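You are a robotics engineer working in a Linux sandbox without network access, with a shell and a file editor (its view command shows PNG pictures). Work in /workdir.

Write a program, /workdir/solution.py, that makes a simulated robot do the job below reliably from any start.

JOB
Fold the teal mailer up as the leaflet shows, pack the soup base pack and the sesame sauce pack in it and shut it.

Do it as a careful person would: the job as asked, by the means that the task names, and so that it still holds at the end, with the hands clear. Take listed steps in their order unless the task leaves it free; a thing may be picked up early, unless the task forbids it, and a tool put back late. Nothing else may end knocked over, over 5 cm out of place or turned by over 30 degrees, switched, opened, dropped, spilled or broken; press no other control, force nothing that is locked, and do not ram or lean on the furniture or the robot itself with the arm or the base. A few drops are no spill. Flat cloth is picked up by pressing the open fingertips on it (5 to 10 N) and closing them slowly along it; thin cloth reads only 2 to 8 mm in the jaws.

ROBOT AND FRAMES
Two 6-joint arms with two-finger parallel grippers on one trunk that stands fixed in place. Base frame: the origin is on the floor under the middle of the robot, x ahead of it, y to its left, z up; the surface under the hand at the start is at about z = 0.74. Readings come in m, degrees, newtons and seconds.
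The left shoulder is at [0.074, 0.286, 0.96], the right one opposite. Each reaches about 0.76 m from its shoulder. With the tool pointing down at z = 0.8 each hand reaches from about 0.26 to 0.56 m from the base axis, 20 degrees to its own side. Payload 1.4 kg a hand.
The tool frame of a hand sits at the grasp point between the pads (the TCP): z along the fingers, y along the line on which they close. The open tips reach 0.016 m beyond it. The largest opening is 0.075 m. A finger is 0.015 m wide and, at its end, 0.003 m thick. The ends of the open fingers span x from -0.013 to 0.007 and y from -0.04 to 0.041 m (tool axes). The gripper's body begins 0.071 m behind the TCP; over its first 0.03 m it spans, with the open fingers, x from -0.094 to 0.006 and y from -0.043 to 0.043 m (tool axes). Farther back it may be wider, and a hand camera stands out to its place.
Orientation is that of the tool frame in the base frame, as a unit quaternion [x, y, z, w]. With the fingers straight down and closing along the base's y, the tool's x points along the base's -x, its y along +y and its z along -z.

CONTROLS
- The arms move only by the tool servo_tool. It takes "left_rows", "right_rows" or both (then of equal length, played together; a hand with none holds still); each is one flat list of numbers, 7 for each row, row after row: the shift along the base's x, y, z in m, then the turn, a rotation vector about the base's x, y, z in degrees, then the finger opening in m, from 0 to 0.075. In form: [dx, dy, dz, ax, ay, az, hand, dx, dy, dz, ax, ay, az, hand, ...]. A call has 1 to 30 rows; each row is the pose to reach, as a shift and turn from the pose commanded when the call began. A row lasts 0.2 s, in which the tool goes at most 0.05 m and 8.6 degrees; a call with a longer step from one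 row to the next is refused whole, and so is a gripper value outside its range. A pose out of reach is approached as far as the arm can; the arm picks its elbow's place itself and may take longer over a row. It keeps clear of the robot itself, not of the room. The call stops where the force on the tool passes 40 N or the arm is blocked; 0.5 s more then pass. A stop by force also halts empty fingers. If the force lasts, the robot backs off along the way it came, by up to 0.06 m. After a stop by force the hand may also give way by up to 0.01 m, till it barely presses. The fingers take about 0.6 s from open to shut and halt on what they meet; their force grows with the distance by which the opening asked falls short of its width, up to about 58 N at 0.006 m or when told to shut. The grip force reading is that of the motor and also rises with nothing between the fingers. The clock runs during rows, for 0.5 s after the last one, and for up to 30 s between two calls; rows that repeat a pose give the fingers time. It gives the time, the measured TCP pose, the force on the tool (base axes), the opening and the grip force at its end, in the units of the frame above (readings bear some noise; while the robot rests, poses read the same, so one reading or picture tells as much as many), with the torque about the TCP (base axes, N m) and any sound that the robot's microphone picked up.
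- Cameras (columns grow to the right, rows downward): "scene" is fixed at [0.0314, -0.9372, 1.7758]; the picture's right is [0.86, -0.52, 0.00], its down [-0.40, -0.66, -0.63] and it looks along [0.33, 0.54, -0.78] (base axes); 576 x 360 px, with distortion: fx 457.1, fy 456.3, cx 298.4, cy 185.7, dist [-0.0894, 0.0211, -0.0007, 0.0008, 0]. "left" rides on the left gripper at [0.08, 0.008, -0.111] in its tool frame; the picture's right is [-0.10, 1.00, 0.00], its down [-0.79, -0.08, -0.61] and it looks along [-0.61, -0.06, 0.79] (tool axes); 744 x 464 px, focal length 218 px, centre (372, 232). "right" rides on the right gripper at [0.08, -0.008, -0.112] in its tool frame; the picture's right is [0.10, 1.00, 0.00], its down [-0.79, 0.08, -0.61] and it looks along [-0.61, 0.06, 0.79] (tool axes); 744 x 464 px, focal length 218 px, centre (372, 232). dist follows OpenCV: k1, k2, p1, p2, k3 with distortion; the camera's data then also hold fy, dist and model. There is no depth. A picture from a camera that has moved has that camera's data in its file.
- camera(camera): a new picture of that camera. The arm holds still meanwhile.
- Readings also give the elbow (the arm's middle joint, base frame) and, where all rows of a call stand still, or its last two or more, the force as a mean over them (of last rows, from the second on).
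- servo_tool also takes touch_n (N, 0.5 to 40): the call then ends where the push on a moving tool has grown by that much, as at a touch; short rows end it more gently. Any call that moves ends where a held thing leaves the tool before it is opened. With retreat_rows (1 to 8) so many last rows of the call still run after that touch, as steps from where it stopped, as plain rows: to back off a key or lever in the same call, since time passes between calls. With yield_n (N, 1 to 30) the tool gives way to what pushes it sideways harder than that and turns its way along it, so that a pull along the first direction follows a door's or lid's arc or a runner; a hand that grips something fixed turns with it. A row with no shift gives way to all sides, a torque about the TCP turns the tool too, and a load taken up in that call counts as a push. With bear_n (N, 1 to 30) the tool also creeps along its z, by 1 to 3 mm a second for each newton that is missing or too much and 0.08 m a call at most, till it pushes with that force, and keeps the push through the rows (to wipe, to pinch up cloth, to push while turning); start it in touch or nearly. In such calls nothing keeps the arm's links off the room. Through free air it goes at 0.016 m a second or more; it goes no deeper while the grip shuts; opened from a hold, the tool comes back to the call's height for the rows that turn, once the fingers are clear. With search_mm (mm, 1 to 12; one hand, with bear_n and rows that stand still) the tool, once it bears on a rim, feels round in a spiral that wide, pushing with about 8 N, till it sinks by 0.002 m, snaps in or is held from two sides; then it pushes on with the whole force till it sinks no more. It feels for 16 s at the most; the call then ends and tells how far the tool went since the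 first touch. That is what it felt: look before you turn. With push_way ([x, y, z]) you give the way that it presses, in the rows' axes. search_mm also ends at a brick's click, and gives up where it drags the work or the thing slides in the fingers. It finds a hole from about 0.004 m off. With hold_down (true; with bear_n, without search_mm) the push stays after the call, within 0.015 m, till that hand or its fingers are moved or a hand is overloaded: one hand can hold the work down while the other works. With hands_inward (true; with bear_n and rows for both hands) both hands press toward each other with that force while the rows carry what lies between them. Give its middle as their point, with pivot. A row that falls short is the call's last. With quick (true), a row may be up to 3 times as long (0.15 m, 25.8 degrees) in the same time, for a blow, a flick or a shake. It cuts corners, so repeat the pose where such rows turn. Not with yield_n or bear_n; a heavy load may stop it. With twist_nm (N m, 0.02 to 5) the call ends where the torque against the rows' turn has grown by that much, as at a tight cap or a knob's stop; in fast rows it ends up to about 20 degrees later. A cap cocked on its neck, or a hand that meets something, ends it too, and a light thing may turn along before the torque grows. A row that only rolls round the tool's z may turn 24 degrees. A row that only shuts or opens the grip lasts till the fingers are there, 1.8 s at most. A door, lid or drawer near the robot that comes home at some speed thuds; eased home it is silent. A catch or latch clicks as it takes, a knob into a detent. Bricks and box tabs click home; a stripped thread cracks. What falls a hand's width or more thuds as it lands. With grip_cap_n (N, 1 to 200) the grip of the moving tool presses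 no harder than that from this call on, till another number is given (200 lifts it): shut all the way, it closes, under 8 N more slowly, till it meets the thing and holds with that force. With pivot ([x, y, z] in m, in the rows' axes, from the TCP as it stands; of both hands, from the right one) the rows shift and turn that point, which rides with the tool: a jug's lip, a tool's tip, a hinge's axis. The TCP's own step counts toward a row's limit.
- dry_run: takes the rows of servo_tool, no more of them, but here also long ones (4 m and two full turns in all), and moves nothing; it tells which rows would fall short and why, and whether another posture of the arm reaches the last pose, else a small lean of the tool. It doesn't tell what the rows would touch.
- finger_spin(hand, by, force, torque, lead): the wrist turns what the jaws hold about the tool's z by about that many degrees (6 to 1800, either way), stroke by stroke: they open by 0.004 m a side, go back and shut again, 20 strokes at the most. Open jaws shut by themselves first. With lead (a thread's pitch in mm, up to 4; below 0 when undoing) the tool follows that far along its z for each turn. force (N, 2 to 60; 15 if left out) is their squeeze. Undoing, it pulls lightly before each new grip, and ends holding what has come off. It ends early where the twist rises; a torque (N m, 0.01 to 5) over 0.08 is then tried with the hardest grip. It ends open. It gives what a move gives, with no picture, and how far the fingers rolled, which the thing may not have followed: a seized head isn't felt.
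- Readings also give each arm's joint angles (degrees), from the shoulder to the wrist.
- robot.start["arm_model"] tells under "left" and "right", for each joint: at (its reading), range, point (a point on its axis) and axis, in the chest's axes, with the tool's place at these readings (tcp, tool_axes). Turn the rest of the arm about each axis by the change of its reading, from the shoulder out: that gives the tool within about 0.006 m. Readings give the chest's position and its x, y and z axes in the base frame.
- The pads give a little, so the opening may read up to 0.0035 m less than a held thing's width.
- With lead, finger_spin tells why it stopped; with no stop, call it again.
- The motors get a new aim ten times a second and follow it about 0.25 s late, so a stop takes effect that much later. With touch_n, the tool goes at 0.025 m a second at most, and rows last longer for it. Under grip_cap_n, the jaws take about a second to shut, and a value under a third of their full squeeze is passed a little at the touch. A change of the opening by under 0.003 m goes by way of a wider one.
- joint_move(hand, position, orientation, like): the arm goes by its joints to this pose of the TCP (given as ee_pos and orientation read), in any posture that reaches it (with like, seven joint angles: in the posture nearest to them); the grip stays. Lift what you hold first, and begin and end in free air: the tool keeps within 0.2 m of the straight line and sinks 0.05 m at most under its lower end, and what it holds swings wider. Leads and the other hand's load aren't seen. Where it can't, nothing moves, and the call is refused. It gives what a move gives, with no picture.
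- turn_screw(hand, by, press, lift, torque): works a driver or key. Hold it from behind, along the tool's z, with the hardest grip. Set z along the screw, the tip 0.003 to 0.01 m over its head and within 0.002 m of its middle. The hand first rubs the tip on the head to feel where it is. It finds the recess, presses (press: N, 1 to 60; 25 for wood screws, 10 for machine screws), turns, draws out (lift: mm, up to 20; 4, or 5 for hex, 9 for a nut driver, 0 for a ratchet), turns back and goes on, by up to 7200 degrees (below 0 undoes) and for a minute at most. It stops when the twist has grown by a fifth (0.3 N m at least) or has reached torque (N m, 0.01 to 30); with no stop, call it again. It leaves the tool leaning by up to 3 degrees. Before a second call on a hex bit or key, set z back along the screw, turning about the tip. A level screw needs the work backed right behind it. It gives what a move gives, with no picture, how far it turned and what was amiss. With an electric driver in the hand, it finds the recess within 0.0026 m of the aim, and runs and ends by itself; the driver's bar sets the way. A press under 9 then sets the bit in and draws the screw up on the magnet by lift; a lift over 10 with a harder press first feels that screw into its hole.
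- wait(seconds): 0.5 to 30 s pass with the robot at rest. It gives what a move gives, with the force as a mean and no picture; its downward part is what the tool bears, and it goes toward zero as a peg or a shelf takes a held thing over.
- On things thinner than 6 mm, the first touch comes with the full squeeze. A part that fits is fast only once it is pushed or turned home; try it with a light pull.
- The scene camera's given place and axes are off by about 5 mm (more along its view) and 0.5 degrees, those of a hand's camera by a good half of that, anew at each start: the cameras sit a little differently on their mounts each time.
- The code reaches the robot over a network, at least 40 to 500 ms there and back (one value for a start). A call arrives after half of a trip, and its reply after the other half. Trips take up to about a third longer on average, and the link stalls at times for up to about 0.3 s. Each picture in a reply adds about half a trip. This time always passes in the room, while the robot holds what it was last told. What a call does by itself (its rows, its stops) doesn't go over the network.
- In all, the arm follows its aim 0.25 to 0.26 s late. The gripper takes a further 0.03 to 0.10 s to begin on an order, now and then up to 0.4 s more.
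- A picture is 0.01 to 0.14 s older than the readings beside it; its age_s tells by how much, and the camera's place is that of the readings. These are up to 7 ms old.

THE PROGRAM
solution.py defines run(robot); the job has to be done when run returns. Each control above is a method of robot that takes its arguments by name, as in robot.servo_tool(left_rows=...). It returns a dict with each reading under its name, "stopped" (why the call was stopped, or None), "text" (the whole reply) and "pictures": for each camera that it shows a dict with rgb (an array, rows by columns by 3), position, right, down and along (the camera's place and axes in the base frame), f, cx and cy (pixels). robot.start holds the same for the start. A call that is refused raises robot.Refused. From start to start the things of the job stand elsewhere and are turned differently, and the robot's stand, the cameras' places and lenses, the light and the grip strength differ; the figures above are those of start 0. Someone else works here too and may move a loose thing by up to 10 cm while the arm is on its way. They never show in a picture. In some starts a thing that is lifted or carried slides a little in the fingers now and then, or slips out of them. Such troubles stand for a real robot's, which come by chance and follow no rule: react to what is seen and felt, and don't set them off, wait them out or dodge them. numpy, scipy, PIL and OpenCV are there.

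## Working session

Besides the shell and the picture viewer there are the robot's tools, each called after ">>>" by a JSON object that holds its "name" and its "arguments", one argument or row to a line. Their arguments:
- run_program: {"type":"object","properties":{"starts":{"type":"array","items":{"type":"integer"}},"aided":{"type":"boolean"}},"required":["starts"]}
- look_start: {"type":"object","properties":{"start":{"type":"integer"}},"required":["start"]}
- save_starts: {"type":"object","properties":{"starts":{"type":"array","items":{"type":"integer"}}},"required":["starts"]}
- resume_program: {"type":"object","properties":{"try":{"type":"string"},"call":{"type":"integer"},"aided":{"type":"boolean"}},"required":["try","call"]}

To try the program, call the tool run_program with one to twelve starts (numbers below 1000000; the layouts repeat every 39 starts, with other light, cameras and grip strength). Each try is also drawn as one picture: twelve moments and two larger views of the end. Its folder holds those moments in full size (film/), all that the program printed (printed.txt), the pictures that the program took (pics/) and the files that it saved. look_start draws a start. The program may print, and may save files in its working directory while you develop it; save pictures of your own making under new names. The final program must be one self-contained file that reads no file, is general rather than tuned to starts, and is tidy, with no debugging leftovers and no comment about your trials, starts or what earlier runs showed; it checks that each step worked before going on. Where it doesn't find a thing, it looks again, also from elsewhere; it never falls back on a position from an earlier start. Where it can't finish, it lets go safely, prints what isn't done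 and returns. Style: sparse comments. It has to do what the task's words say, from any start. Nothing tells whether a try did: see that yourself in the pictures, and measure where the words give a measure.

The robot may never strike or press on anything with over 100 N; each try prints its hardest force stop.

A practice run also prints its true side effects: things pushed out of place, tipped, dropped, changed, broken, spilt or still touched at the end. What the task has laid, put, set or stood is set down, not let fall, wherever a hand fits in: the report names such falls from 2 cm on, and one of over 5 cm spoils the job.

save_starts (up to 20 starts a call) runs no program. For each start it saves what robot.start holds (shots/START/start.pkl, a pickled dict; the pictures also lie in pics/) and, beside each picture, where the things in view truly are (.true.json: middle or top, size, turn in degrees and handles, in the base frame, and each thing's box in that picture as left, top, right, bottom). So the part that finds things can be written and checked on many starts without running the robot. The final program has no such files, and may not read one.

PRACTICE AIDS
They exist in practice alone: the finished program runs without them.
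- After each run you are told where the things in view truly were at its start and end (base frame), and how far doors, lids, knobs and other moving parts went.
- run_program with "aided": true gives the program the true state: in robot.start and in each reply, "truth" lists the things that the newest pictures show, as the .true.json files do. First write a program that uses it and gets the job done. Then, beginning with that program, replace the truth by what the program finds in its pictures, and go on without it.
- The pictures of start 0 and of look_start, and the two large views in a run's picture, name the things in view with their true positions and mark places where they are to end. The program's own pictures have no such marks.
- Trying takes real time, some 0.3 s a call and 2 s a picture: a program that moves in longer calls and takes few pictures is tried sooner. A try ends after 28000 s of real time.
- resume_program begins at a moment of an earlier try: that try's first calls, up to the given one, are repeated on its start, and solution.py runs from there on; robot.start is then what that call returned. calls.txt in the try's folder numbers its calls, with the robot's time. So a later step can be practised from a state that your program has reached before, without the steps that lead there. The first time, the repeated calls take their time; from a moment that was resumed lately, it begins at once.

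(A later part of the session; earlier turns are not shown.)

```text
truly, parts that move: teal mailer right outer wall turns from 90 (shut) to 0 (open) degrees: -0 at the start, -0 to 90.4 on the way, 89.6 at the end; teal mailer front wall turns from 90 (shut) to 0 (open) degrees: 0 at the start, 0 to 141.5 on the way, 91.3 at the end; teal mailer right front ear turns from 90 (shut) to 0 (open) degrees: -0 at the start, -10.5 to 146.6 on the way, 89.5 at the end; teal mailer back wall turns from 90 (shut) to 0 (open) degrees: -0 at the start, -0.1 to 91 on the way, 91 at the end; teal mailer right wall top turns from 90 (shut) to 0 (open) degrees: -0 at the start, -0 to 97 on the way, 79.2 at the end; teal mailer right back ear turns from 90 (shut) to 0 (open) degrees: 0 at the start, -1 to 144 on the way, 89.4 at the end; teal mailer right inner wall turns from 90 (shut) to 0 (open) degrees: -0 at the start, -0 to 111.4 on the way, 100 at the end; teal mailer left outer wall turns from 90 (shut) to 0 (open) degrees: -0 at the start, -0 to 90.4 on the way, 89.6 at the end

start 75: the program ran to its end; ended at 1239 s after 532 calls; force stops 0; side effects: none; picture: runs/075_start75/film.png
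truly, at the start (base frame, m): teal mailer middle [0.369, -0.209, 0.741], turned -101.0 degrees; soup base pack middle [0.314, 0.03, 0.748], turned -154.0 degrees; teal mailer inside top [0.373, -0.209, 0.743], turned -101.0 degrees; sesame sauce pack middle [0.597, -0.008, 0.748], turned 52.0 degrees; teal mailer right front ear middle [0.271, -0.3, 0.741], turned to -0.0 degrees (shut 90.0, open 0.0); teal mailer front wall middle [0.29, -0.194, 0.741], turned to 0.0 degrees (shut 90.0, open 0.0); teal mailer right outer wall middle [0.347, -0.325, 0.741], turned to -0.0 degrees (shut 90.0, open 0.0); teal mailer right wall top middle [0.341, -0.357, 0.741], turned to -0.0 degrees (shut 90.0, open 0.0); teal mailer right inner wall middle [0.335, -0.388, 0.741], turned to -0.0 degrees (shut 90.0, open 0.0); teal mailer right back ear middle [0.427, -0.329, 0.741], turned to 0.0 degrees (shut 90.0, open 0.0); teal mailer back wall middle [0.449, -0.224, 0.741], turned to -0.0 degrees (shut 90.0, open 0.0); teal mailer left front ear middle [0.311, -0.088, 0.741], turned to -0.0 degrees (shut 90.0, open 0.0); teal mailer left outer wall middle [0.391, -0.093, 0.741], turned to -0.0 degrees (shut 90.0, open 0.0); teal mailer left wall top middle [0.397, -0.06, 0.741], turned to -0.0 degrees (shut 90.0, open 0.0); teal mailer left back ear middle [0.467, -0.118, 0.741], turned to 0.0 degrees (shut 90.0, open 0.0); teal mailer right lid wing middle [0.509, -0.335, 0.741], turned to 0.0 degrees (shut 90.0, open 0.0)
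truly, at the end (base frame, m): teal mailer middle [0.541, -0.033, 0.741], turned -86.0 degrees; soup base pack middle [0.536, -0.033, 0.751], turned -86.0 degrees; teal mailer inside top [0.545, -0.032, 0.743], turned -86.0 degrees; sesame sauce pack middle [0.537, -0.033, 0.768], turned 93.0 degrees; teal mailer tuck flap middle [0.483, -0.037, 0.857], turned to 33.3 degrees (shut 90.0, open 0.0); teal mailer left lid wing middle [0.533, 0.044, 0.811], turned to 88.7 degrees (shut 90.0, open 0.0); teal mailer left wall top middle [0.536, 0.052, 0.801], turned to 79.9 degrees (shut 90.0, open 0.0); teal mailer right lid wing middle [0.543, -0.11, 0.811], turned to 88.9 degrees (shut 90.0, open 0.0); teal mailer right wall top middle [0.547, -0.118, 0.801], turned to 81.4 degrees (shut 90.0, open 0.0); teal mailer lid middle [0.55, -0.032, 0.829], turned to 54.4 degrees (shut 90.0, open 0.0); teal mailer left outer wall middle [0.536, 0.056, 0.771], turned to 89.6 degrees (shut 90.0, open 0.0); teal mailer left inner wall middle [0.536, 0.049, 0.773], turned to 99.3 degrees (shut 90.0, open 0.0); teal mailer front wall middle [0.489, -0.036, 0.771], turned to 87.1 degrees (shut 90.0, open 0.0); teal mailer right inner wall middle [0.547, -0.114, 0.773], turned to 97.8 degrees (shut 90.0, open 0.0); teal mailer right outer wall middle [0.547, -0.121, 0.771], turned to 89.6 degrees (shut 90.0, open 0.0); teal mailer back wall middle [0.592, -0.029, 0.771], turned to 91.3 degrees (shut 90.0, open 0.0)
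truly, parts that move: teal mailer right front ear turns from 90 (shut) to 0 (open) degrees: -0 at the start, -12.4 to 148 on the way, 89.4 at the end; teal mailer front wall turns from 90 (shut) to 0 (open) degrees: 0 at the start, 0 to 142.4 on the way, 87.1 at the end; teal mailer right outer wall turns from 90 (shut) to 0 (open) degrees: -0 at the start, -0 to 90.4 on the way, 89.6 at the end; teal mailer right wall top turns from 90 (shut) to 0 (open) degrees: -0 at the start, -0.1 to 93.8 on the way, 81.4 at the end; teal mailer right inner wall turns from 90 (shut) to 0 (open) degrees: -0 at the start, -0 to 109.6 on the way, 97.8 at the end; teal mailer right back ear turns from 90 (shut) to 0 (open) degrees: 0 at the start, -0.9 to 144 on the way, 89.5 at the end; teal mailer back wall turns from 90 (shut) to 0 (open) degrees: -0 at the start, -0 to 91.3 on the way, 91.3 at the end; teal mailer left front ear turns from 90 (shut) to 0 (open) degrees: -0 at the start, -12.4 to 146.6 on the way, 89.4 at the end
```

```bash
cd /workdir; ./lb 75
```

```text
start41 8:calibrate 61:pick 76:pick <!! 86 ['stopped in row 10 (left hand): held thing left tool; commanded pose is now measured one']> <stopped in row 10 (left hand): held thing left tool; commanded pose is now measured one> 98:pick . . . . . 160:calibrate 208:front {fr=64 ba=28} 235:drag 248:crease {fr=86} 263:back {ba=81} 277:drag 290:ears1 {fe+=88 be+=85} 308:ears-1 {fe-=88 be-=85} 326:side1 <!! 331 ['stopped in row 3 (right hand): force on tool passed its limit at 40 N (readings are from af> <stopped in row 3 (right hand): force on tool passed its limit at 40 N (readings are from after stop)> 341:side1 * {ba=90 o+=90 t+=83 i+=94(98)} 372:side-1 * {o-=91 t-=77(81) i-=100} 402:pack_i 402:pick 422:pack_i 422:pick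 442:tuck {tu=75} 465:wing1 {w+=89} 492:drag 506:wing-1 {w-=93} 535:lid {li=49(55) tu=94(24)} 553:lid 570:lid 586:lid <QUIT>
start42 8:calibrate 61:pick 74:pick 87:pick 100:pick . . . . . . . . <!! 174 ['stopped in row 5 (right hand): force on tool passed its limit at 40 N (readings are from af> <stopped in row 5 (right hand): force on tool passed its limit at 40 N (readings are from after stop)> . . 200:calibrate 248:front [L14 (379,10,-129) e-0.2,-0.1,0.2 fl=26 fr=60 ba=26 q0.89 tilt26] 277:crease [L15 (364,22,-126) e-0.3,-0.3,0.1 fl=26 fr=78 ba=26 q0.90 tilt26] 294:back {fr=79 ba=80} 308:drag 323:ears1 {fe+=90 be+=86} 341:ears-1 {fe-=88 be-=89} 359:side1 * {ba=91 o+=91 t+=75(80) i+=102} 388:side-1 * {o-=91 t-=75(80) i-=103(99)} 417:pack_i 417:pick 439:pack_i 439:pick 459:tuck {tu=73} 482:wing1 {w+=89} 509:wing-1 {w-=56} 538:wing-1 {w-=92} 558:lid 573:lid {li=89 w-=109(90)} <DONE 589 time 1324.6 cpu 68>
start47 8:calibrate 61:pick 74:pick 89:pick 104:pick . . . . . . 173:calibrate 221:front {fr=64 ba=27} 265:crease [L11 (351,-29,-136) e-0.8,0.7,-0.1 fl=26 fr=79 ba=27 q0.85 tilt26] 282:back {fr=79 ba=82} 296:drag 310:ears1 {fe+=90 be+=87} 328:ears-1 {fe-=87 be-=83} 346:drag 361:side1 * {ba=90 o+=90 t+=79 i+=98} 393:side-1 * {o-=91 t-=77(82) i-=99} 422:pack_i 422:pick <pack is not between fingers> 448:pack_i 448:pick 470:pack_i 470:pick 492:tuck {tu=73} 518:wing1 {w+=89} 545:drag 560:wing-1 {w-=90} 587:lid {li=91 w-=107(89)} <DONE 603 time 1289.5 cpu 65>
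start53 8:calibrate 61:pick 77:rake 89:pick 102:pick . . . 147:calibrate 195:front {fr=57 ba=29} 229:crease {fr=86} 246:drag 258:back {ba=81} 272:drag 287:ears1 {fe+=88 be+=86} 305:ears-1 {fe-=91 be-=85} 323:side1 * {ba=89 o+=91 t+=75(80) i+=101} 354:side-1 * {o-=91 t-=78 i-=99} 383:pack_i 383:pick 405:pack_i 405:pick 427:tuck {tu=73} 451:wing1 {w+=92} 478:wing-1 {w-=89} 506:lid {li=91 w-=104(89)} <DONE 521 time 1170.6 cpu 58>
start56 8:calibrate 61:pick <!! 64 ['right: row 1 (row 1: arm would meet other arm; short by 0.023 m and 0.0 degrees)']> <a pose was out of reach> <!! 66 ['left: row 1 (row 1: arm would meet other arm; short by 0.023 m and 0.0 degrees)']> 76:pick <!! 79 ['right: row 1 (row 1: arm would meet other arm; short by 0.027 m and 0.0 degrees)']> <a pose was out of reach> <!! 81 ['left: row 1 (row 1: arm would meet other arm; short by 0.023 m and 0.0 degrees)']> 91:pick <!! 94 ['right: row 1 (row 1: arm would meet other arm; short by 0.027 m and 0.0 degrees)']> <a pose was out of reach> <!! 96 ['left: row 1 (row 1: arm would meet other arm; short by 0.024 m and 0.0 degrees)']> 106:pick 120:pick 133:pick . . . . . . . . . . . 242:calibrate 290:front {fr=62 ba=27} 317:crease [L16 (338,-66,-142) e0.2,0.0,-0.1 fl=26 fr=79 ba=26 q0.85 tilt26] 332:drag [L17 (308,4,-134) e0.0,0.6,-0.0 fl=25 fr=80 ba=26 q0.83 tilt25] 347:back {fr=80 ba=81} 361:drag <!! 363 ["left: row 4 (row 4: arm would meet robot's body; short by 0.007 m and 0.0 degrees)"]> <a pose was out of reach> 373:drag <!! 375 ["left: row 4 (row 4: arm would meet robot's body; short by 0.01 m and 0.0 degrees)"]> <a pose was out of reach> 385:drag <!! 387 ["left: row 4 (row 4: arm would meet robot's body; short by 0.004 m and 0.0 degrees)"]> <a pose was out of reach> 397:drag <QUIT>
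start60 8:calibrate 61:pick 74:pick . . 112:calibrate 160:front {fr=55 ba=27} 189:drag [L7 (376,-20,-134) e-0.5,1.0,0.0 fl=27 fr=54 ba=28 q0.87 tilt27] 202:crease {fr=86} 218:back {ba=81} 232:drag 247:ears1 {ba=66 fe+=88 be+=85} 265:ears-1 {fe-=88 be-=84} 283:side1 * {ba=91 o+=90 t+=86(80) i+=92(99)} 312:side-1 * {o-=91 t-=67(80) i-=108(99)} 342:pack_i 342:pick 363:pack_i 363:pick 383:tuck {tu=73} 408:wing1 {w+=90} 436:wing-1 {w-=56} 467:wing-1 {w-=89} 486:lid 502:lid {li=36} 518:lid {li=52 tu=92(22)} 533:lid <QUIT>
start64 8:calibrate 61:pick <pack is not between fingers> 81:pick 96:pick . . . . . 157:calibrate 205:front {fr=64 ba=28} 239:crease {fr=86} 255:back {ba=81} 269:drag 284:ears1 {ba=66 fe+=88 be+=86} 302:ears-1 {fe-=88 be-=84} 320:drag 333:side1 <!! 340 ['stopped in row 3 (right hand): force on tool passed its limit at 40 N (readings are from af> <stopped in row 3 (right hand): force on tool passed its limit at 40 N (readings are from after stop)> 350:side1 <!! 364 ['stopped in row 11 (right hand): held thing left tool; commanded pose is now measured one']> <tab did not click> {ba=82 o+=52 t+=58(41) i+=54(71)} 387:side1 <!! 395 ['stopped in row 3 (right hand): force on tool passed its limit at 40 N (readings are from af> <stopped in row 3 (right hand): force on tool passed its limit at 40 N (readings are from after stop)> 405:side1 <QUIT>
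start65 8:calibrate mis5.7 61:pick 77:pick 90:pick . . . 135:calibrate 183:front {fr=65 ba=28} 208:crease [L8 (347,-40,-140) e-0.1,0.3,-0.2 fl=27 fr=80 ba=27 q0.84 tilt27] 225:back {fr=79 ba=80} 239:drag 254:ears1 {fe+=85 be+=86} 272:ears-1 {fe-=88 be-=84} 290:drag 304:side1 * {ba=91 o+=90 t+=88(79) i+=91(100)} 334:side-1 * {o-=91 t-=71(79) i-=105(100)} 361:pack_i 361:pick 384:pack_i 384:pick 406:tuck {tu=75(72)} 430:drag 444:wing1 {w+=88} 470:wing-1 {w-=89} 496:lid 512:lid 527:lid 544:lid <QUIT>
start66 8:calibrate 61:pick 77:pick . . . . 129:calibrate 177:front [L8 (368,-32,-130) e1.5,-0.2,-0.4 fl=27 fr=61 ba=27 q0.85 tilt28] 206:crease {fr=86 ba=27} 222:drag 237:back {ba=82} 251:drag 263:ears1 {fe+=90 be+=86} 281:ears-1 {fe-=91 be-=88} 299:side1 * {ba=91 o+=91 t+=81 i+=76(100)} 328:side-1 * {o-=91 t-=79 i-=98} 355:pack_i 355:pick 374:pack_i 374:pick 397:tuck {tu=75} 418:wing1 {w+=88} 446:wing-1 {w-=54} 477:wing-1 {w-=88} 498:lid 516:lid <!! 523 ['stopped in row 9 (right hand): held thing left tool; commanded pose is now measured one']> {li=92} <DONE 534 time 1185.6 cpu 62>
start69 8:calibrate 61:pick 76:pick 90:pick . . . . 144:calibrate mis3.5 192:front {fr=64 ba=28} 225:crease {fr=86} 240:back {ba=81} 254:drag 269:ears1 {fe+=89 be+=85} 287:ears-1 {fe-=88 be-=89} 305:side1 * {ba=91 o+=90 t+=78 i+=98} 334:side-1 * {o-=90 t-=61(80) i-=112(100)} 364:pack_i 364:pick 384:pack_i 384:pick 406:tuck {tu=76} 430:wing1 {w+=90} 459:wing-1 {w-=27} 488:wing-1 {w-=81} 507:lid <!! 512 ['stopped in row 17 (right hand): held thing left tool; commanded pose is now measured one']> <!! 514 ['stopped in row 2 (right hand): held thing left tool; commanded pose is now measured one']> <!! 515 ['stopped in row 2 (right hand): held thing left tool; commanded pose is now measured one']> {li=91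 w+=113(91)} <DONE 526 time 1253.9 cpu 56>
start74 8:calibrate 61:pick 74:pick 88:pick . . . 133:calibrate mis3.9 181:front {fr=64 ba=28} 213:crease {fr=86} 229:back {ba=82} 243:drag 257:ears1 {ba=67 fe+=87 be+=86} 275:ears-1 {fe-=88 be-=84} 293:side1 * {ba=91 o+=90 t+=83(79) i+=94(100)} 322:side-1 * {o-=91 t-=79 i-=97} 349:pack_i 349:pick 371:pack_i 371:pick 391:tuck {tu=75} 417:wing1 {w+=88} 445:wing-1 {w-=88} 471:lid {li=38} 486:lid 504:lid 521:drag <card is not between fingers> 537:drag <card is not between fingers> <FAILED 553 shut lid it did not work in several tries>
start75 8:calibrate 61:pick <pack is not between fingers> 79:pick 94:pick . . 129:calibrate 177:front {fr=64 ba=27} 209:crease [L7 (355,-2,-125) e-0.4,0.2,0.0 fl=27 fr=78 ba=27 q0.88 tilt26] 225:drag [L8 (356,-4,-140) e0.2,0.2,0.2 fl=26 fr=80 ba=27 q0.83 tilt26] 241:back {fr=80 ba=81} 255:drag 268:ears1 {fe+=89 be+=86} 286:ears-1 {fe-=89 be-=85} 304:side1 * {ba=91 o+=91 t+=77(81) i+=101} 332:side-1 * {o-=92 t-=79 i-=98} 360:pack_i 360:pick 382:pack_i 382:pick 404:tuck {tu=73} 430:wing1 {w+=88} 457:wing-1 {w-=90} 485:lid {li=35} 501:lid {li=50(54) tu=89(22)} 516:lid {li=95(54)} <DONE 532 time 1238.2 cpu 63>
```

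```bash
cd /workdir && ls && wc -l src/*.py && cat src/h_folds.py
```

```text
cal.pkl
comp.py
dev.py
devcal.pkl
dry.py
ed.py
fake.py
fits.pkl
flat.py
gaps.py
half.npy
hits.pkl
kin.py
lay.py
lb
lib.py
ll
mk.py
mkcal.py
o1.txt
o2.txt
old
old2
pics
pr.py
prim.py
rl.py
runs
scan.py
shots
show.py
solution.py
src
src0.py
start0
t1.py
tools.py
top.py
tr.py
v
  238 src/a_arm.py
  110 src/b_mailer.py
  137 src/c_motion.py
  179 src/d_sight.py
  172 src/e_room.py
  163 src/f_eyes.py
  416 src/h_folds.py
  198 src/i_table.py
  160 src/j_job.py
 1773 total


def edgewise(s, tilt, pitch=0.0):
    """Box frame: the jaws close along y, and the hand leans out toward its camera on side s."""
    return rot("x", pitch) @ rot("y", s * tilt) @ facing((0, 0, -1), (s, 0, 0))


def across(s, tilt, pitch=0.0):
    """Box frame: the jaws close along x, the camera is in front, and the hand leans out to side s."""
    return rot("x", pitch) @ rot("y", s * tilt) @ facing((0, 0, -1), (0, -1, 0))


def on_front(x, fold, height, outside=0.0, tipped=0.0):
    """A point of the front wall, with the floor tipped up about its back crease."""
    return vec(x, WALL_Y, CARD / 2) + rot("x", -tipped) @ (rot("x", -fold) @ (0, -height, -outside) - (0, 2 * WALL_Y, 0))


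class Folder(Eyes):
    """The folds. Side s is +1 for the box's right side and the right hand, -1 for the left ones."""

    def __init__(self, robot):
        super().__init__(robot)
        self.locked = set()

    def at(self, tip, R, opening=0.0, finger=0, force=NO_FORCE, torque=NO_FORCE):
        """A pose given in the box frame, by the middle of the fingertips or the tip of one finger (+1 or -1)."""
        B, origin = self.mailer.frame()
        offset = TIP + (0, finger * (opening / 2 + 1.5), 0)
        return Pose(origin + B @ (tip - R @ offset), B @ R, opening, B @ force, B @ torque)

    def front_pad_at(self, point, R, opening, force=NO_FORCE, depth=0.0):
        finger = -np.sign(R[1, 1])
        return self.at(point + R @ (0, 1.5 * finger, depth), R, opening, finger, force)

    def pin(self, hand, x, y, R, force, opening=0.0):
        self.go(hand, self.at((x, y, 22), R, opening))
        self.go(hand, self.eased(hand, self.at((x, y, 5), R, opening, force=(0, 0, -force))), step=9)

    def pinch(self, hand):
        self.grip(hand, 0, rest=4)
        if not 0.8 < self.opening(hand) < 7:
            raise Failed("the card is not between the fingers")

    def on_wall(self, s, x, tilt, fold, height=28.0, opening=0.0, down=0.0, tipped=0.0):
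        return self.at(on_front(s * x, fold, height, 0, tipped), edgewise(s, tilt, 90 - fold - tipped), opening,
                       force=(0, 0, -down))

    def take_front(self, s, x, tilt):
        """Pinches the front wall and sets the floor down. Returns the hand's pose as a function of the wall's fold."""
        hand, pose = HAND[s], partial(self.on_wall, s, x, tilt)
        fold, tipped = np.clip(self.mailer["front"] + 2, 50, 85), self.mailer["floor"]
        self.approach(hand, pose(fold, 85, 40, tipped=tipped))
        self.go(hand, pose(fold, 28, 28, tipped=tipped), step=12)
        self.settle(hand)
        self.pinch(hand)
        if tipped:
            self.go(hand, pose(max(fold, 65), tipped=tipped / 2), pose(max(fold, 70)), step=12)
            self.mailer = self.mailer.rocked(False)
        return pose

    def leave_front(self, s, pose, fold):
        self.go(HAND[s], pose(fold), pose(fold, opening=28), rest=2)
        self.go(HAND[s], pose(fold, 105, 28))

    def drag(self, place):
        """Slides the mailer to a place by its front wall."""
        def slack(s):
            arm, pose = self.arms[HAND[s]], self.on_wall(s, -15, 8, 75, 85)
            return arm.slack(arm.aim(pose))

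        s = max(MARK, key=slack)
        pose = self.take_front(s, -15, 8)
        self.mailer = self.mailer.placed(*place)
        self.go(HAND[s], pose(83), step=15, swing=4)
        self.leave_front(s, pose, 83)

    def raise_front(self):
        """With the back wall pinned, pries the front edge up, pinches it and lays the floor down under it."""
        x, wall, holding = -45, -FRONT_EDGE - WALL_Y, edgewise(1, 15, -14)

        def pry(tipped, push=6.0, lift=2.5, reach=wall, above=0.0, down=0.0):
            R = rot("z", np.interp(tipped, (9, 12), (5, -4))) @ edgewise(
                -1, np.interp(tipped, (3, 9, 25, 44), (-6, 22, 22, 10)), 5 + 0.3 * tipped)
            force = rot("x", -tipped) @ (0, push, min(tipped / 8, 1.2 + tipped / 32, lift) - down)
            return self.front_pad_at(on_front(x, 0, reach, 0.5, tipped) + (0, 0, above) + 5 * R[:, 0], R, 66, force)

        def under(tipped, reach=wall, force=NO_FORCE):
            R = edgewise(-1, 0, np.interp(tipped, (12, 30), (22, 30)))
            return self.front_pad_at(on_front(x, 0, reach, 1.5, tipped), R, 60, rot("x", -tipped) @ force, 28)

        def held(tipped, slope, down=0.0):
            return self.front_pad_at(on_front(x, slope - tipped, wall, 0, tipped), edgewise(-1, 0, 90 - slope), 0,
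                                     rot("x", -tipped) @ (0, 0, -down), 28)

        self.enter({"left": pry(0, 0, reach=72, above=70), "right": self.at((x + 10, 98, 80), holding)})
        self.pin("right", x + 10, 98, holding, 18)
        for _ in range(4 * (self.mailer["back"] < 12)):
            self.go("left", pry(0, 0, reach=70, above=40), pry(0, 0, reach=63, above=6), step=15)
            self.settle("left")
            self.go("left", pry(0, 0, reach=62, down=1.5), pry(0, 2, down=2), pry(0, down=2.5), step=5, rest=1)
            self.go("left", *map(pry, (3, 5, 7, 9, 12, 16, 20, 26, 32, 38, 44)))
            if self.miss("left") @ unit(pry(44, lift=0).force) < 13:
                self.go("left", pry(32, 6, 1.6), pry(24, 4, 0.8), pry(18, 3, 0.3), pry(16, 0, 0), pry(16, 0, 0, 78), step=20)
                break
            self.go("left", pry(30, 0, 0, 85))
        low = np.clip(self.mailer["back"] - 4, 12, 30)
        self.go("left", under(low, 85), under(low, 60), under(low, force=(0, 3, 0)), step=15)
        self.go("left", *(under(tipped, force=(0, np.interp(tipped, (17, 55), (2.5, 0.3)), 1.3))
                          for tipped in (18, 24, 32, 40, 50, 60) if tipped > low), step=12)
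        self.go("left", held(65, 65, -1.3), step=12)
        self.pinch("left")
        self.rise("right", 30)
        self.go("right", self.at((40, 130, 60), holding), self.at((200, 150, 110), holding))
        beyond = [pose for pose in (held(0, fold, 3) for fold in (100, 105, 110)) if self.reaches("left", [pose], 0)]
        self.go("left", held(50, 68), held(34, 74, 2), held(17, 84, 3), held(0, 95, 3), *beyond, step=10)
        self.wait(20)
        self.go("left", held(0, 80), held(0, 65))
        self.grip("left", 40)
        self.go("left", self.on_wall(-1, -x, 0, 65, 85, 40))
        self.mailer = self.mailer.but(dict(front=62, back=28, floor=0))

    def crease_front(self):
        """Bends the front wall far over, so that it stays up."""
        pose = self.take_front(1, -15, 8)
        self.go("right", *(pose(fold, down=2.5) for fold in (80, 100, 120, 146)), step=10, swing=5)
        self.wait(25)
        self.go("right", pose(120, down=1.5), pose(100, down=0.5))
        self.leave_front(1, pose, 85)
        self.mailer = self.mailer.but(dict(front=80))

    def raise_back(self):
        """With the left side flap pinned, swings the back wall and the lid far over with a finger."""
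        holding, pushing = rot("z", 35) @ edgewise(-1, 42), rot("z", 45) @ edgewise(1, 50)
        start = max(self.mailer["back"], 22)

        def behind(fold, off=6.0, push=0.0, out=0.0):
            tip = spot("back", (45, 232, -off), {"back": fold}) + (out, out, 0)
            return self.at(tip, pushing, force=push * rot("x", fold)[:, 2])

        self.enter({"left": self.at((-188, 8, 80), holding, 36), "right": behind(max(start, 55), 28, out=70)})
        self.pin("left", -188, 8, holding, 16, 36)
        self.go("right", behind(start, 28, out=50), behind(start, 28))
        self.go("right", *(behind(fold, push=1.1) for fold in np.linspace(start + 2, 148, 12)), step=20)
        self.wait(25)
        self.go("right", *(behind(fold, push=(fold - 80) / 55) for fold in (130, 115, 100, 85)),
                behind(78, 20), behind(78, 20, out=70))
        self.rise("left", 60)
        self.mailer = self.mailer.but(dict(back=79, floor=0))

    def fold_ears(self, s):
        """Starts each ear of one side with a fingertip, then squeezes both far in between the jaws."""
        hand, holder, holding, R, hinge_y = HAND[s], HAND[-s], edgewise(-s, 20), edgewise(s, 42), 54.5

        def rear(fold, push=1.8, z=13.0, out=0.0):
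            tip = s * (EAR_X + 35 * cos(fold) + 3 * sin(fold) + out), hinge_y + 9 * cos(fold) - 35 * sin(fold), z
            return self.at(tip, across(s, 56), force=(-s * push * sin(fold), -push * cos(fold), 0))

        def near(fold, push=1.8, z=17.0, out=0.0):
            tip = s * (EAR_X + 46.6 * cos(fold) - 8 + out), 46.6 * sin(fold) - hinge_y - 3, z
            return self.at(tip, R, np.interp(fold, (0, 65), (46, 20)), -np.sign(R[1, 1]),
                           (-s * push * sin(fold), push * cos(fold), 0))

        def both(fold, push=0.0):
            opening = min(WIDE, 2 * (hinge_y - 32 * sin(fold)) - 3 + 6 * cos(fold))
            return self.at((s * (EAR_X + 32 * cos(fold) + 5), 0, 17), R, opening, force=(-s * push, 0, 0))

        self.enter({holder: self.at((-s * 45, -10, 80), holding, 36), hand: rear(-25, 0, 70, 55)})
        self.pin(holder, -s * 45, -10, holding, 18, 36)
        self.go(hand, rear(-25, 0, out=35), rear(-25, 0), step=15)
        self.go(hand, rear(0, 0), *map(rear, (15, 30, 45, 60, 75)), step=8)
        self.go(hand, rear(55, 1), rear(40, 0), rear(40, 0, 20, 50), near(-15, 0, 37, 50), near(-15, 0, out=30),
                near(-15, 0), step=15)
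        self.go(hand, near(0, 0), *map(near, (15, 30, 45, 60, 66)), step=8)
        self.go(hand, near(50, 1), near(30, 0), near(20, 0), near(20, 0, out=30), self.at((s * 150, 0, 17), R, WIDE),
                step=15)
        self.go(hand, both(20), both(40, 2), both(60, 3), both(80, 3.5), both(100, 3.5), both(120, 3), both(135, 3),
                both(144, 3), step=6)
        self.wait(10)
        self.go(hand, both(120, 1.5), both(90), self.at((s * 150, 0, 17), R, 45), self.at((s * 150, 0, 90), R, 45),
                step=15)
        self.rise(holder, 100)
        self.mailer = self.mailer.but({"front ear" + MARK[s]: 85, "back ear" + MARK[s]: 85})

    def roll_side(self, s):
        """Lifts the side flap to upright, rolls it over the ears and presses its tab home."""
        hand, holder, y = HAND[s], HAND[-s], -28

        def held(fold, height=28.0, opening=0.0, tipped=0.0, down=0.0):
            if -s in self.locked:
                tip, R = vec(-s * 85, -26, height), across(-s, 0, 20)
            else:
                tip, R = on_front(-35 * s, fold, height), edgewise(-s, 28, 90 - fold)
            tipping, pivot = rot("y", -s * tipped), vec(-s * OUTER_X, 0, 0)
            return self.at(pivot + tipping @ (tip - pivot), tipping @ R, opening, force=(0, 0, -down))

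        def prop(fold, x=55.0, off=7.0):
            return self.at(spot("back", (-s * x, 232, -off), {"back": fold}), facing((s, 0.3, -0.35), (0, -1, 0)))

        def finger(x, z, tilt, opening=0.0, force=(0, 0), pitch=12.0):
            R = across(s, tilt, pitch)
            return self.at((s * x, y, z), R, opening, -s * np.sign(R[0, 1]), (s * force[0], 0, force[1]))

        def lead(wall, rolled, push):
            R, t = folded({"outer+": wall, "top+": rolled / 2, "inner+": rolled / 2})["inner+"]
            (x, _, z), force = R @ (np.interp(wall, (30, 90), (190, 197)), 0, -2) + t, push * R[:, 2]
            return finger(x, z, np.interp(rolled, (20, 90, 130, 160), (45, 15, 5, 1)),
                          np.interp(rolled, (12, 60, 90, 115, 130, 145, 160), (0, 72, 68, 56, 46, 36, 25)),
                          (min(force[0], 0), force[2] if rolled < 90 else np.interp(rolled, (90, 130), (-3, -4.5))),
                          np.interp(wall, (30, 90), (12, 20)))

        self.enter({holder: held(80, 85, 40), hand: finger(245, 60, 45)})
        self.go(holder, held(80, 28, 30), step=12)
        self.settle(holder)
        self.grip(holder, 0, rest=4)
        self.move({holder: [held(88, tipped=7, down=1)], hand: [finger(235, 8, 45)]}, step=15)
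        self.go(hand, finger(192, 8, 45), step=15)
        self.move({holder: [held(90), held(90, down=12)], hand: [lead(20, 8, 1.2)]}, step=10)
        self.go(hand, *(lead(wall, 12, 1.5) for wall in range(30, 91, 10)), step=12)
        self.go(hand, *(lead(90, rolled, 3.2) for rolled in (25, 40, 55, 70, 80)), step=6)
        self.go(holder, held(93), held(93, opening=30), rest=2)
        self.go(holder, held(93, 110, 30), prop(115, 160), prop(100, 200), prop(55, 160, 15), prop(55, off=15))
        self.go(holder, prop(70), prop(80), prop(90), step=15)
        self.go(hand, *(lead(90, rolled, 3) for rolled in (90, 100, 115, 130, 145, 160)), step=6)
        home = self.seat_tab(s, y)
        self.grip(hand, 36 if home else 70, grip_cap_n=200)
        self.rise(hand, 75)
        self.move({holder: [prop(75), prop(75, 170), prop(90, 220)],
                   hand: [self.at((s * 170, y, 130), across(s, 20, 20), WIDE)]})
        if not home:
            raise Failed("the tab did not click")
        self.mailer = self.mailer.but({name + MARK[s]: fold for name, fold in ROLLED.items()})
        self.locked.add(s)

    def seat_tab(self, s, y):
        hand = HAND[s]

        def clamp(tilt, down=0.0, twist=0.0):
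            return self.at((s * 85, y, 18), across(s, tilt, 20), force=(0, 0, -down), torque=(0, -s * twist, 0))

        self.heard = ""
        self.go(hand, clamp(1, 2), rest=4, step=3)
        for tilt in (5, 0, 6):
            if self.opening(hand) > 11:
                self.go(hand, clamp(tilt), rest=2, swing=2)
        if not 7 < self.opening(hand) < 11:
            return False
        self.go(hand, clamp(0, 8), grip_cap_n=20)
        for tilt, twist in ((-3, 0.6), (-6, 0.9), (-9, 1.0), (-12, 1.2), (-15, 1.3), (-18, 1.4)):
            if "click" not in self.heard:
                self.go(hand, clamp(tilt, 10, twist), swing=2)
        self.go(hand, clamp(0))
        return "click" in self.heard

    def hold_box(self, s):
        pose = self.take_front(s, 35, 28)
        self.go(HAND[s], pose(84), pose(84, down=12))
        return pose

    def bend_tuck(self, s=1):
        """Takes the tuck flap loosely between the jaws, from the side, and rolls it over."""
        hand, holding = HAND[s], self.hold_box(-s)

        def fork(fold, opening, out=0.0, twist=0.0, lead=0.0):
            dip, tip = np.interp(fold, (10, 50), (27, 12)), (s * (50 + out), 245 + out / 4, 1.5)
            R = facing((-s * cos(dip), out / 700, -sin(dip)), rot("x", fold + lead)[:, 2])
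            return self.at(spot("tuck", tip, dict(back=88, lid=2, tuck=fold)), R, opening, 0, (0, 8 * twist, 0),
                           (twist, 0, 0))

        start = max(self.mailer["tuck"], 0)
        self.enter({hand: fork(45, 40, 110)})
        self.go(hand, fork(start, 40, 70))
        self.go(hand, fork(start, 40), step=15)
        self.settle(hand)
        self.grip(hand, 3, rest=4)
        self.go(hand, *(fork(fold, np.interp(fold, (0, 60), (3, 7)), 0, 0.2, min(10, fold / 6))
                        for fold in range(15, 121, 15) if fold > start), swing=5)
        self.wait(6)
        self.go(hand, fork(100, 11, twist=0.1), fork(72, 16), fork(72, 24), rest=2)
        self.go(hand, fork(72, 24, 70), fork(72, 24, 130))
        self.leave_front(-s, holding, 84)
        self.mailer = self.mailer.but(dict(tuck=73))

    def bend_wing(self, s):
        """Turns the wing forward in a pinch, then squeezes it toward the lid."""
        hand, holding = HAND[s], self.hold_box(-s)
        sideways = rot("z", s * 4) @ facing((-s * cos(20), 0, -sin(20)), (0, 0, 1))

        def turned(fold, opening=0.0, out=0.0, twist=0.0):
            R = rot("z", -s * fold) @ edgewise(s, 60)
            tip = spot("wing+", (103, 166, 1.5), {"back": 88, "wing+": fold}) * (s, 1, 1)
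            return self.at(tip - out * R[:, 2], R, opening, torque=(0, 0, -s * twist))

        def squeezed(fold, push=0.0, out=0.0):
            x, y, z = spot("wing+", (112, 165, -np.interp(fold, (0, 90), (5, 1))), {"back": 90, "wing+": fold})
            force = -push * vec(s * sin(fold), cos(fold) * np.interp(fold, (90, 140), (1, 0)), 0)
            return self.at((s * (x + out), y, z), sideways, 52 - y + np.interp(fold, (20, 135), (29, 0)),
                           -np.sign(sideways[1, 1]), force)

        start = self.mailer["wing" + MARK[s]]
        if start < 25:
            self.enter({hand: turned(start, 40, 90)})
            self.go(hand, turned(start, 40), step=15)
            self.pinch(hand)
            self.go(hand, *(turned(fold, twist=0.13) for fold in (25, 42, 60, 76)), swing=5)
            self.wait(5)
            self.go(hand, turned(60, twist=0.06), turned(40), turned(40, 24), rest=2)
            self.go(hand, turned(40, 24, 60), turned(10, 24, 100), self.at((s * 180, 20, 150), across(s, 60), 40),
                    squeezed(20, out=50))
            start = 42
        else:
            self.enter({hand: squeezed(start - 22, out=70)})
        self.go(hand, squeezed(start - 22), step=15)
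        self.go(hand, *(squeezed(fold, np.interp(fold, (start - 4, start + 38, 120), (0, 3.7, 5.5)))
                        for fold in np.linspace(start - 7, 122, 7)), step=6)
        self.insist(hand)
        self.go(hand, squeezed(138, 5.5), squeezed(153, 4), step=3)
        self.wait(10)
        self.go(hand, squeezed(130, 1.5), squeezed(100), self.at((s * 85, 26, 118), sideways, 70), step=8, rest=2)
        self.go(hand, self.at((s * 150, 26, 118), sideways, 70))
        self.leave_front(-s, holding, 84)
        self.mailer = self.mailer.but({"wing" + MARK[s]: 91})

    def shut_lid(self, s=1):
        """Forks the corner of lid and tuck flap, which bends the flap in, swings both down and presses them home."""
        hand = HAND[s]

        def fork(fold, inset, opening, pitch, moment=0.0, inward=0.0, above=0.0):
            (lid, t), R = folded(dict(back=91, lid=fold))["lid"], edgewise(s, 22, pitch)
            return self.at(lid @ (s * 3, TUCK_Y - inset, -2) + t + (0, 0, above), R, opening, np.sign(R[1, 1]),
                           1000 * moment / (TUCK_Y - LID_Y - inset) * lid[:, 2] - inward * lid[:, 1])

        def swing(fold):
            return fork(fold, np.interp(fold, (0, 30), (13, 19)), 30, fold - lag(fold),
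                        np.interp(fold - start, (0, 14, 60), (0, 0.19, 0.17)), np.interp(fold, (25, 55), (3.3, 1.3)))

        start, lag = np.clip(self.mailer["lid"], 0, 55), partial(np.interp, xp=(0, 30, 60, 76), fp=(9, 20, 22, 27))
        pitch = start - lag(start)
        entry = [fork(start - 4, -46, 40, pitch + 12), fork(start - 4.5, -18, 40, pitch + 6)]
        self.approach(hand, entry[0])
        self.go(hand, entry[1], step=15)
        self.settle(hand)
        self.go(hand, fork(start - 6, np.interp(start, (0, 30), (13, 19)), 40, pitch, inward=3.3), step=5)
        self.go(hand, *map(swing, np.linspace(start, 58, 9)), step=8)
        self.go(hand, *map(swing, (64, 70, 76)), step=4)
        if self.miss(hand)[2] > 13:
            self.go(hand, swing(58), fork(42, 19, 40, 21), fork(38, -46, 40, 21), step=12)
            self.mailer = self.mailer.but(dict(lid=40))
            raise Failed("a flap caught on the rim")
        self.go(hand, fork(77, 19, 33, 35, 0.17), fork(80, 19, 33, 10, 0.17), fork(82, 19, 33, -3, 0.17), swing=4)
        self.go(hand, *(self.eased(hand, fork(91, 19, 33, -3, moment)) for moment in (0.25, 0.6, 1.0)), step=5)
        self.wait(10)
        self.go(hand, fork(90, 19, 33, -3), fork(85, 19, 33, -3, above=90), step=10)
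        self.mailer = self.mailer.but(dict(back=90, lid=90, tuck=89))


class Rehearsal(Folder):
    """Goes through a fold without moving, to tell where on the table it can be done."""

    def __init__(self, job, fold, ideal):
        vars(self).update(vars(job), goal=dict(job.goal), locked=set(job.locked), mailer=job.mailer.placed(*ideal))
        self.ideal, self.card, self.poses = ideal, np.concatenate(self.mailer.polygons()), {}
        fold(self)

    def move(self, paths, **_):
        for name, path in paths.items():
            self.poses.setdefault(name, []).extend(path)
            self.goal[name] = path[-1]

    def enter(self, poses, **_):
        self.move({name: [pose] for name, pose in poses.items()})

    def approach(self, name, pose, **_):
        self.go(name, pose)

    def reaches(self, *_):
        return False

    def miss(self, name):
        return np.zeros(3)

    def succeed(self, *_):
        return True

    settle = wait = pinch = seat_tab = succeed

    def margins(self, z, yaw):
        """For each place, the least slack of a joint or, at 3 mm a degree, of the room on the table."""
        turned = spin(yaw - self.ideal[1])[:, None]
        margins = [26 - 2 * np.abs(np.angle(turned, deg=True))]

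        def moved(points):
            return raised(z[:, None] + turned * (flatten(points) - self.ideal[0]), points[:, 2])

        def clear(points):
            return Floorplan.read(self.table.clear, flatten(moved(points)) - 0.45 * points[:, 2])

        room = [clear(self.card) - 10, Floorplan.read(self.table.on_table, z[:, None]) - 40]
        for name, poses in self.poses.items():
            arm, (p, R, _, force, _) = self.arms[name], map(np.array, zip(*poses))
            q = arm.solve(moved(p), raised(turned[..., None] * (R[:, 0] + 1j * R[:, 1]), R[:, 2]).swapaxes(-1, -2))
            margins.append(arm.slack(q + [arm.aim(pose) for pose in poses] - arm.solve(p, R)))
            hands = np.array([np.concatenate(arm.parts(pose)[:5]) for pose in poses])
            hand, low = np.concatenate(hands), hands[hands[..., 2] < 135]
            bearing = np.r_[(p + R @ TIP)[force[:, 2] < -8], hands[(hands[..., 2] < 4) & (force[:, 2:] < -1)]]
            room += [moved(low[ConvexHull(low[:, :2]).vertices])[..., 0] - SHELF - 8,
                     clear(hand[ConvexHull(hand).vertices]) - 10,
                     Floorplan.read(self.table.on_table, flatten(moved(bearing))) - 8]
        return np.concatenate(margins + [part / 3 for part in room], 1).min(1)

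    def better_place(self, place):
        """A place to which the mailer should be moved first, or None."""
        x, y, yaw = np.mgrid[-70:71:10, -80:61:10, -18:19:3].reshape(3, -1)
        z, yaw = np.r_[place[0], self.ideal[0] + x + 1j * y], np.r_[place[1], self.ideal[1] + yaw]
        margins = self.margins(z, yaw)
        best = np.argmax(np.minimum(margins, 9) - np.hypot(np.abs(z - self.ideal[0]) / 25, wrap(yaw - self.ideal[1]) / 8))
        return (z[best], yaw[best]) if margins[0] < min(1, margins[best] - 3) else None
```

```bash
cd /workdir && cat src/j_job.py
```

```text
class Job(Mover):
    """The steps in their order, each repeated until the pictures show that it is done."""

    # Good places for the mailer: at first turned so that the arms face its front and back, later its sides.
    SLANTED, SQUARE = (375 - 22j, -134), (405 - 45j, -94)

    def __init__(self, robot):
        super().__init__(robot)
        self.packed, self.undone = [], ""

    def back_off(self):
        """Lets go of what the hands press or pinch, and draws them back."""
        self.carrying = False
        for name in SIDE:
            try:
                p, R, opening = self.goal[name][:3]
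                self.go(name, Pose(p, R, opening), Pose(p, R, min(WIDE, self.opening(name) + 30)), rest=3, grip_cap_n=200)
                self.go(name, Pose(p - 70 * R[:, 2], R, self.goal[name].opening))
            except (Failed, self.robot.Refused):
                continue

    def until(self, what, done, action, check=None, tries=5):
        self.undone = what
        for _ in range(tries):
            for part in filter(None, (action, check)) if not done() else ():
                try:
                    part()
                except (Failed, self.robot.Refused) as trouble:
                    print(f"Trying to {what}: {trouble}")
                    self.back_off()
        if not done():
            raise Failed("it did not work in several tries")

    def find_mailer(self):
        self.mailer, share = find_blank(self.survey(self.random.uniform(-60, 60)))
        if share < 0.4:
            raise Failed("no flat blank is in sight")
        self.calibrate()

    def shove_blank(self, place):
        """The first push of a plan that takes the flat blank to a place. Returns whether there is one."""
        start, goal = ((z, spin(yaw)) for z, yaw in (self.mailer.place(), place))
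        for z, e, (shifts, turns, track) in Shoves(self.table, map(corners, self.packs.values())).search(start, goal):
            self.shove(z + e * track)
            self.mailer = self.mailer.placed(z + e * shifts[-1], np.angle(e * turns[-1], deg=True))
            return True
        return False

    def unparked(self):
        return [name for name in PACK_IS_YELLOW if name not in self.packs or self.packs[name].place.imag > self.PARKED]

    def park_pack(self):
        self.find_packs()
        for name in sorted(self.unparked(), key=lambda name: abs(self.packs[name].place + 300j))[:1]:
            self.ferry(name)

    def better_place(self, fold, ideal):
        return Rehearsal(self, fold, ideal).better_place(self.mailer.place())

    def fold(self, what, fold, ideal, done, ranges):
        """One fold of the mailer, which is first moved if the hands cannot do it where it is."""
        def action():
            place = self.better_place(fold, ideal)
            if place and self.mailer["front"] > 45:
                self.drag(place)
                self.look_all(ranges)
            elif place and self.shove_blank(place):
                return
            fold(self)

        self.until(what, done, action, partial(self.look_all, ranges))

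    def look_all(self, ranges):
        walls = (80, 95) if self.locked else (0, 100)
        self.look(dict(back=walls, front=walls, **ranges))
        self.mailer.update({name + MARK[s]: fold for s in self.locked for name, fold in ROLLED.items()})

    def past(self, angle, *names):
        return lambda: all(self.mailer[name] > angle for name in names)

    def pack(self, name):
        def action():
            self.find_packs()
            self.pack_in(name, len(self.packed))

        def done():
            pack, whole = find_pack(self.views, name, CARD + PACK_SIZE[2] * len(self.packed))
            if whole and abs(pack.place - self.mailer.place()[0]) < 35:
                self.packs[name] = pack
                return True

        self.until(f"put the {name} in", done, action, partial(self.look_all, {}))
        self.packed.append(name)

    def prepare(self):
        self.until("find the mailer", lambda: self.rounds, self.find_mailer, partial(self.look, {}, 1), 3)

    def clear(self):
        self.until("set the packs aside", lambda: not self.unparked(), self.park_pack, tries=16)

    def bring(self):
        arrived = []

        def action():
            place = self.better_place(Folder.raise_front, self.SLANTED)
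            if not place or not self.shove_blank(place):
                arrived.append(place)

        self.look({}, 1)
        self.until("bring the blank between the arms", lambda: arrived, action, partial(self.look, {}, 1), 30)

    def tune(self):
        self.until("calibrate the arms", lambda: self.rounds[1:], self.calibrate, partial(self.look, {}), 3)

    def front(self):
        self.fold("raise the front wall", Folder.raise_front, self.SLANTED, self.past(45, "front"), {})

    def crease(self):
        self.fold("crease the front wall", Folder.crease_front, self.SLANTED, self.past(72, "front"), {})

    def back(self):
        self.fold("raise the back wall", Folder.raise_back, self.SLANTED, self.past(58, "back"), {})

    def ears(self, s):
        ears = dict.fromkeys(("front ear" + MARK[s], "back ear" + MARK[s]), (0, 110))
        self.fold("fold the ears in", partial(Folder.fold_ears, s=s), self.SQUARE, self.past(65, *ears), ears)

    def side(self, s):
        self.fold("roll the side walls over", partial(Folder.roll_side, s=s), self.SQUARE, lambda: s in self.locked,
                  {name + MARK[s]: (0, 100) for name in ("outer", "top", "inner")})

    def tuck(self):
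        self.fold("bend the tuck flap", Folder.bend_tuck, self.SQUARE, self.past(60, "tuck"), dict(tuck=(0, 110)))

    def wing(self, s):
        wing = {"wing" + MARK[s]: (0, 120)}
        self.fold("bend the wings", partial(Folder.bend_wing, s=s), self.SQUARE, self.past(78, *wing), wing)

    def shut(self):
        self.fold("shut the lid", Folder.shut_lid, self.SQUARE, self.past(84, "lid"), dict(lid=(0, 92)))

    def steps(self):
        return [self.prepare, self.clear, self.bring, self.tune, self.front, self.crease, self.back,
                *(partial(step, s) for step in (self.ears, self.side) for s in MARK),
                *(partial(self.pack, name) for name in PACK_IS_YELLOW), self.tuck,
                *(partial(self.wing, s) for s in MARK), self.shut]


def run(robot):
    job = Job(robot)
    try:
        for step in job.steps():
            step()
    except (Failed, robot.Refused) as trouble:
        job.back_off()
        print(f"Not done: could not {job.undone} ({trouble}); the steps after that are left undone too.")
    else:
        print("The mailer is folded, packed and shut.")
```

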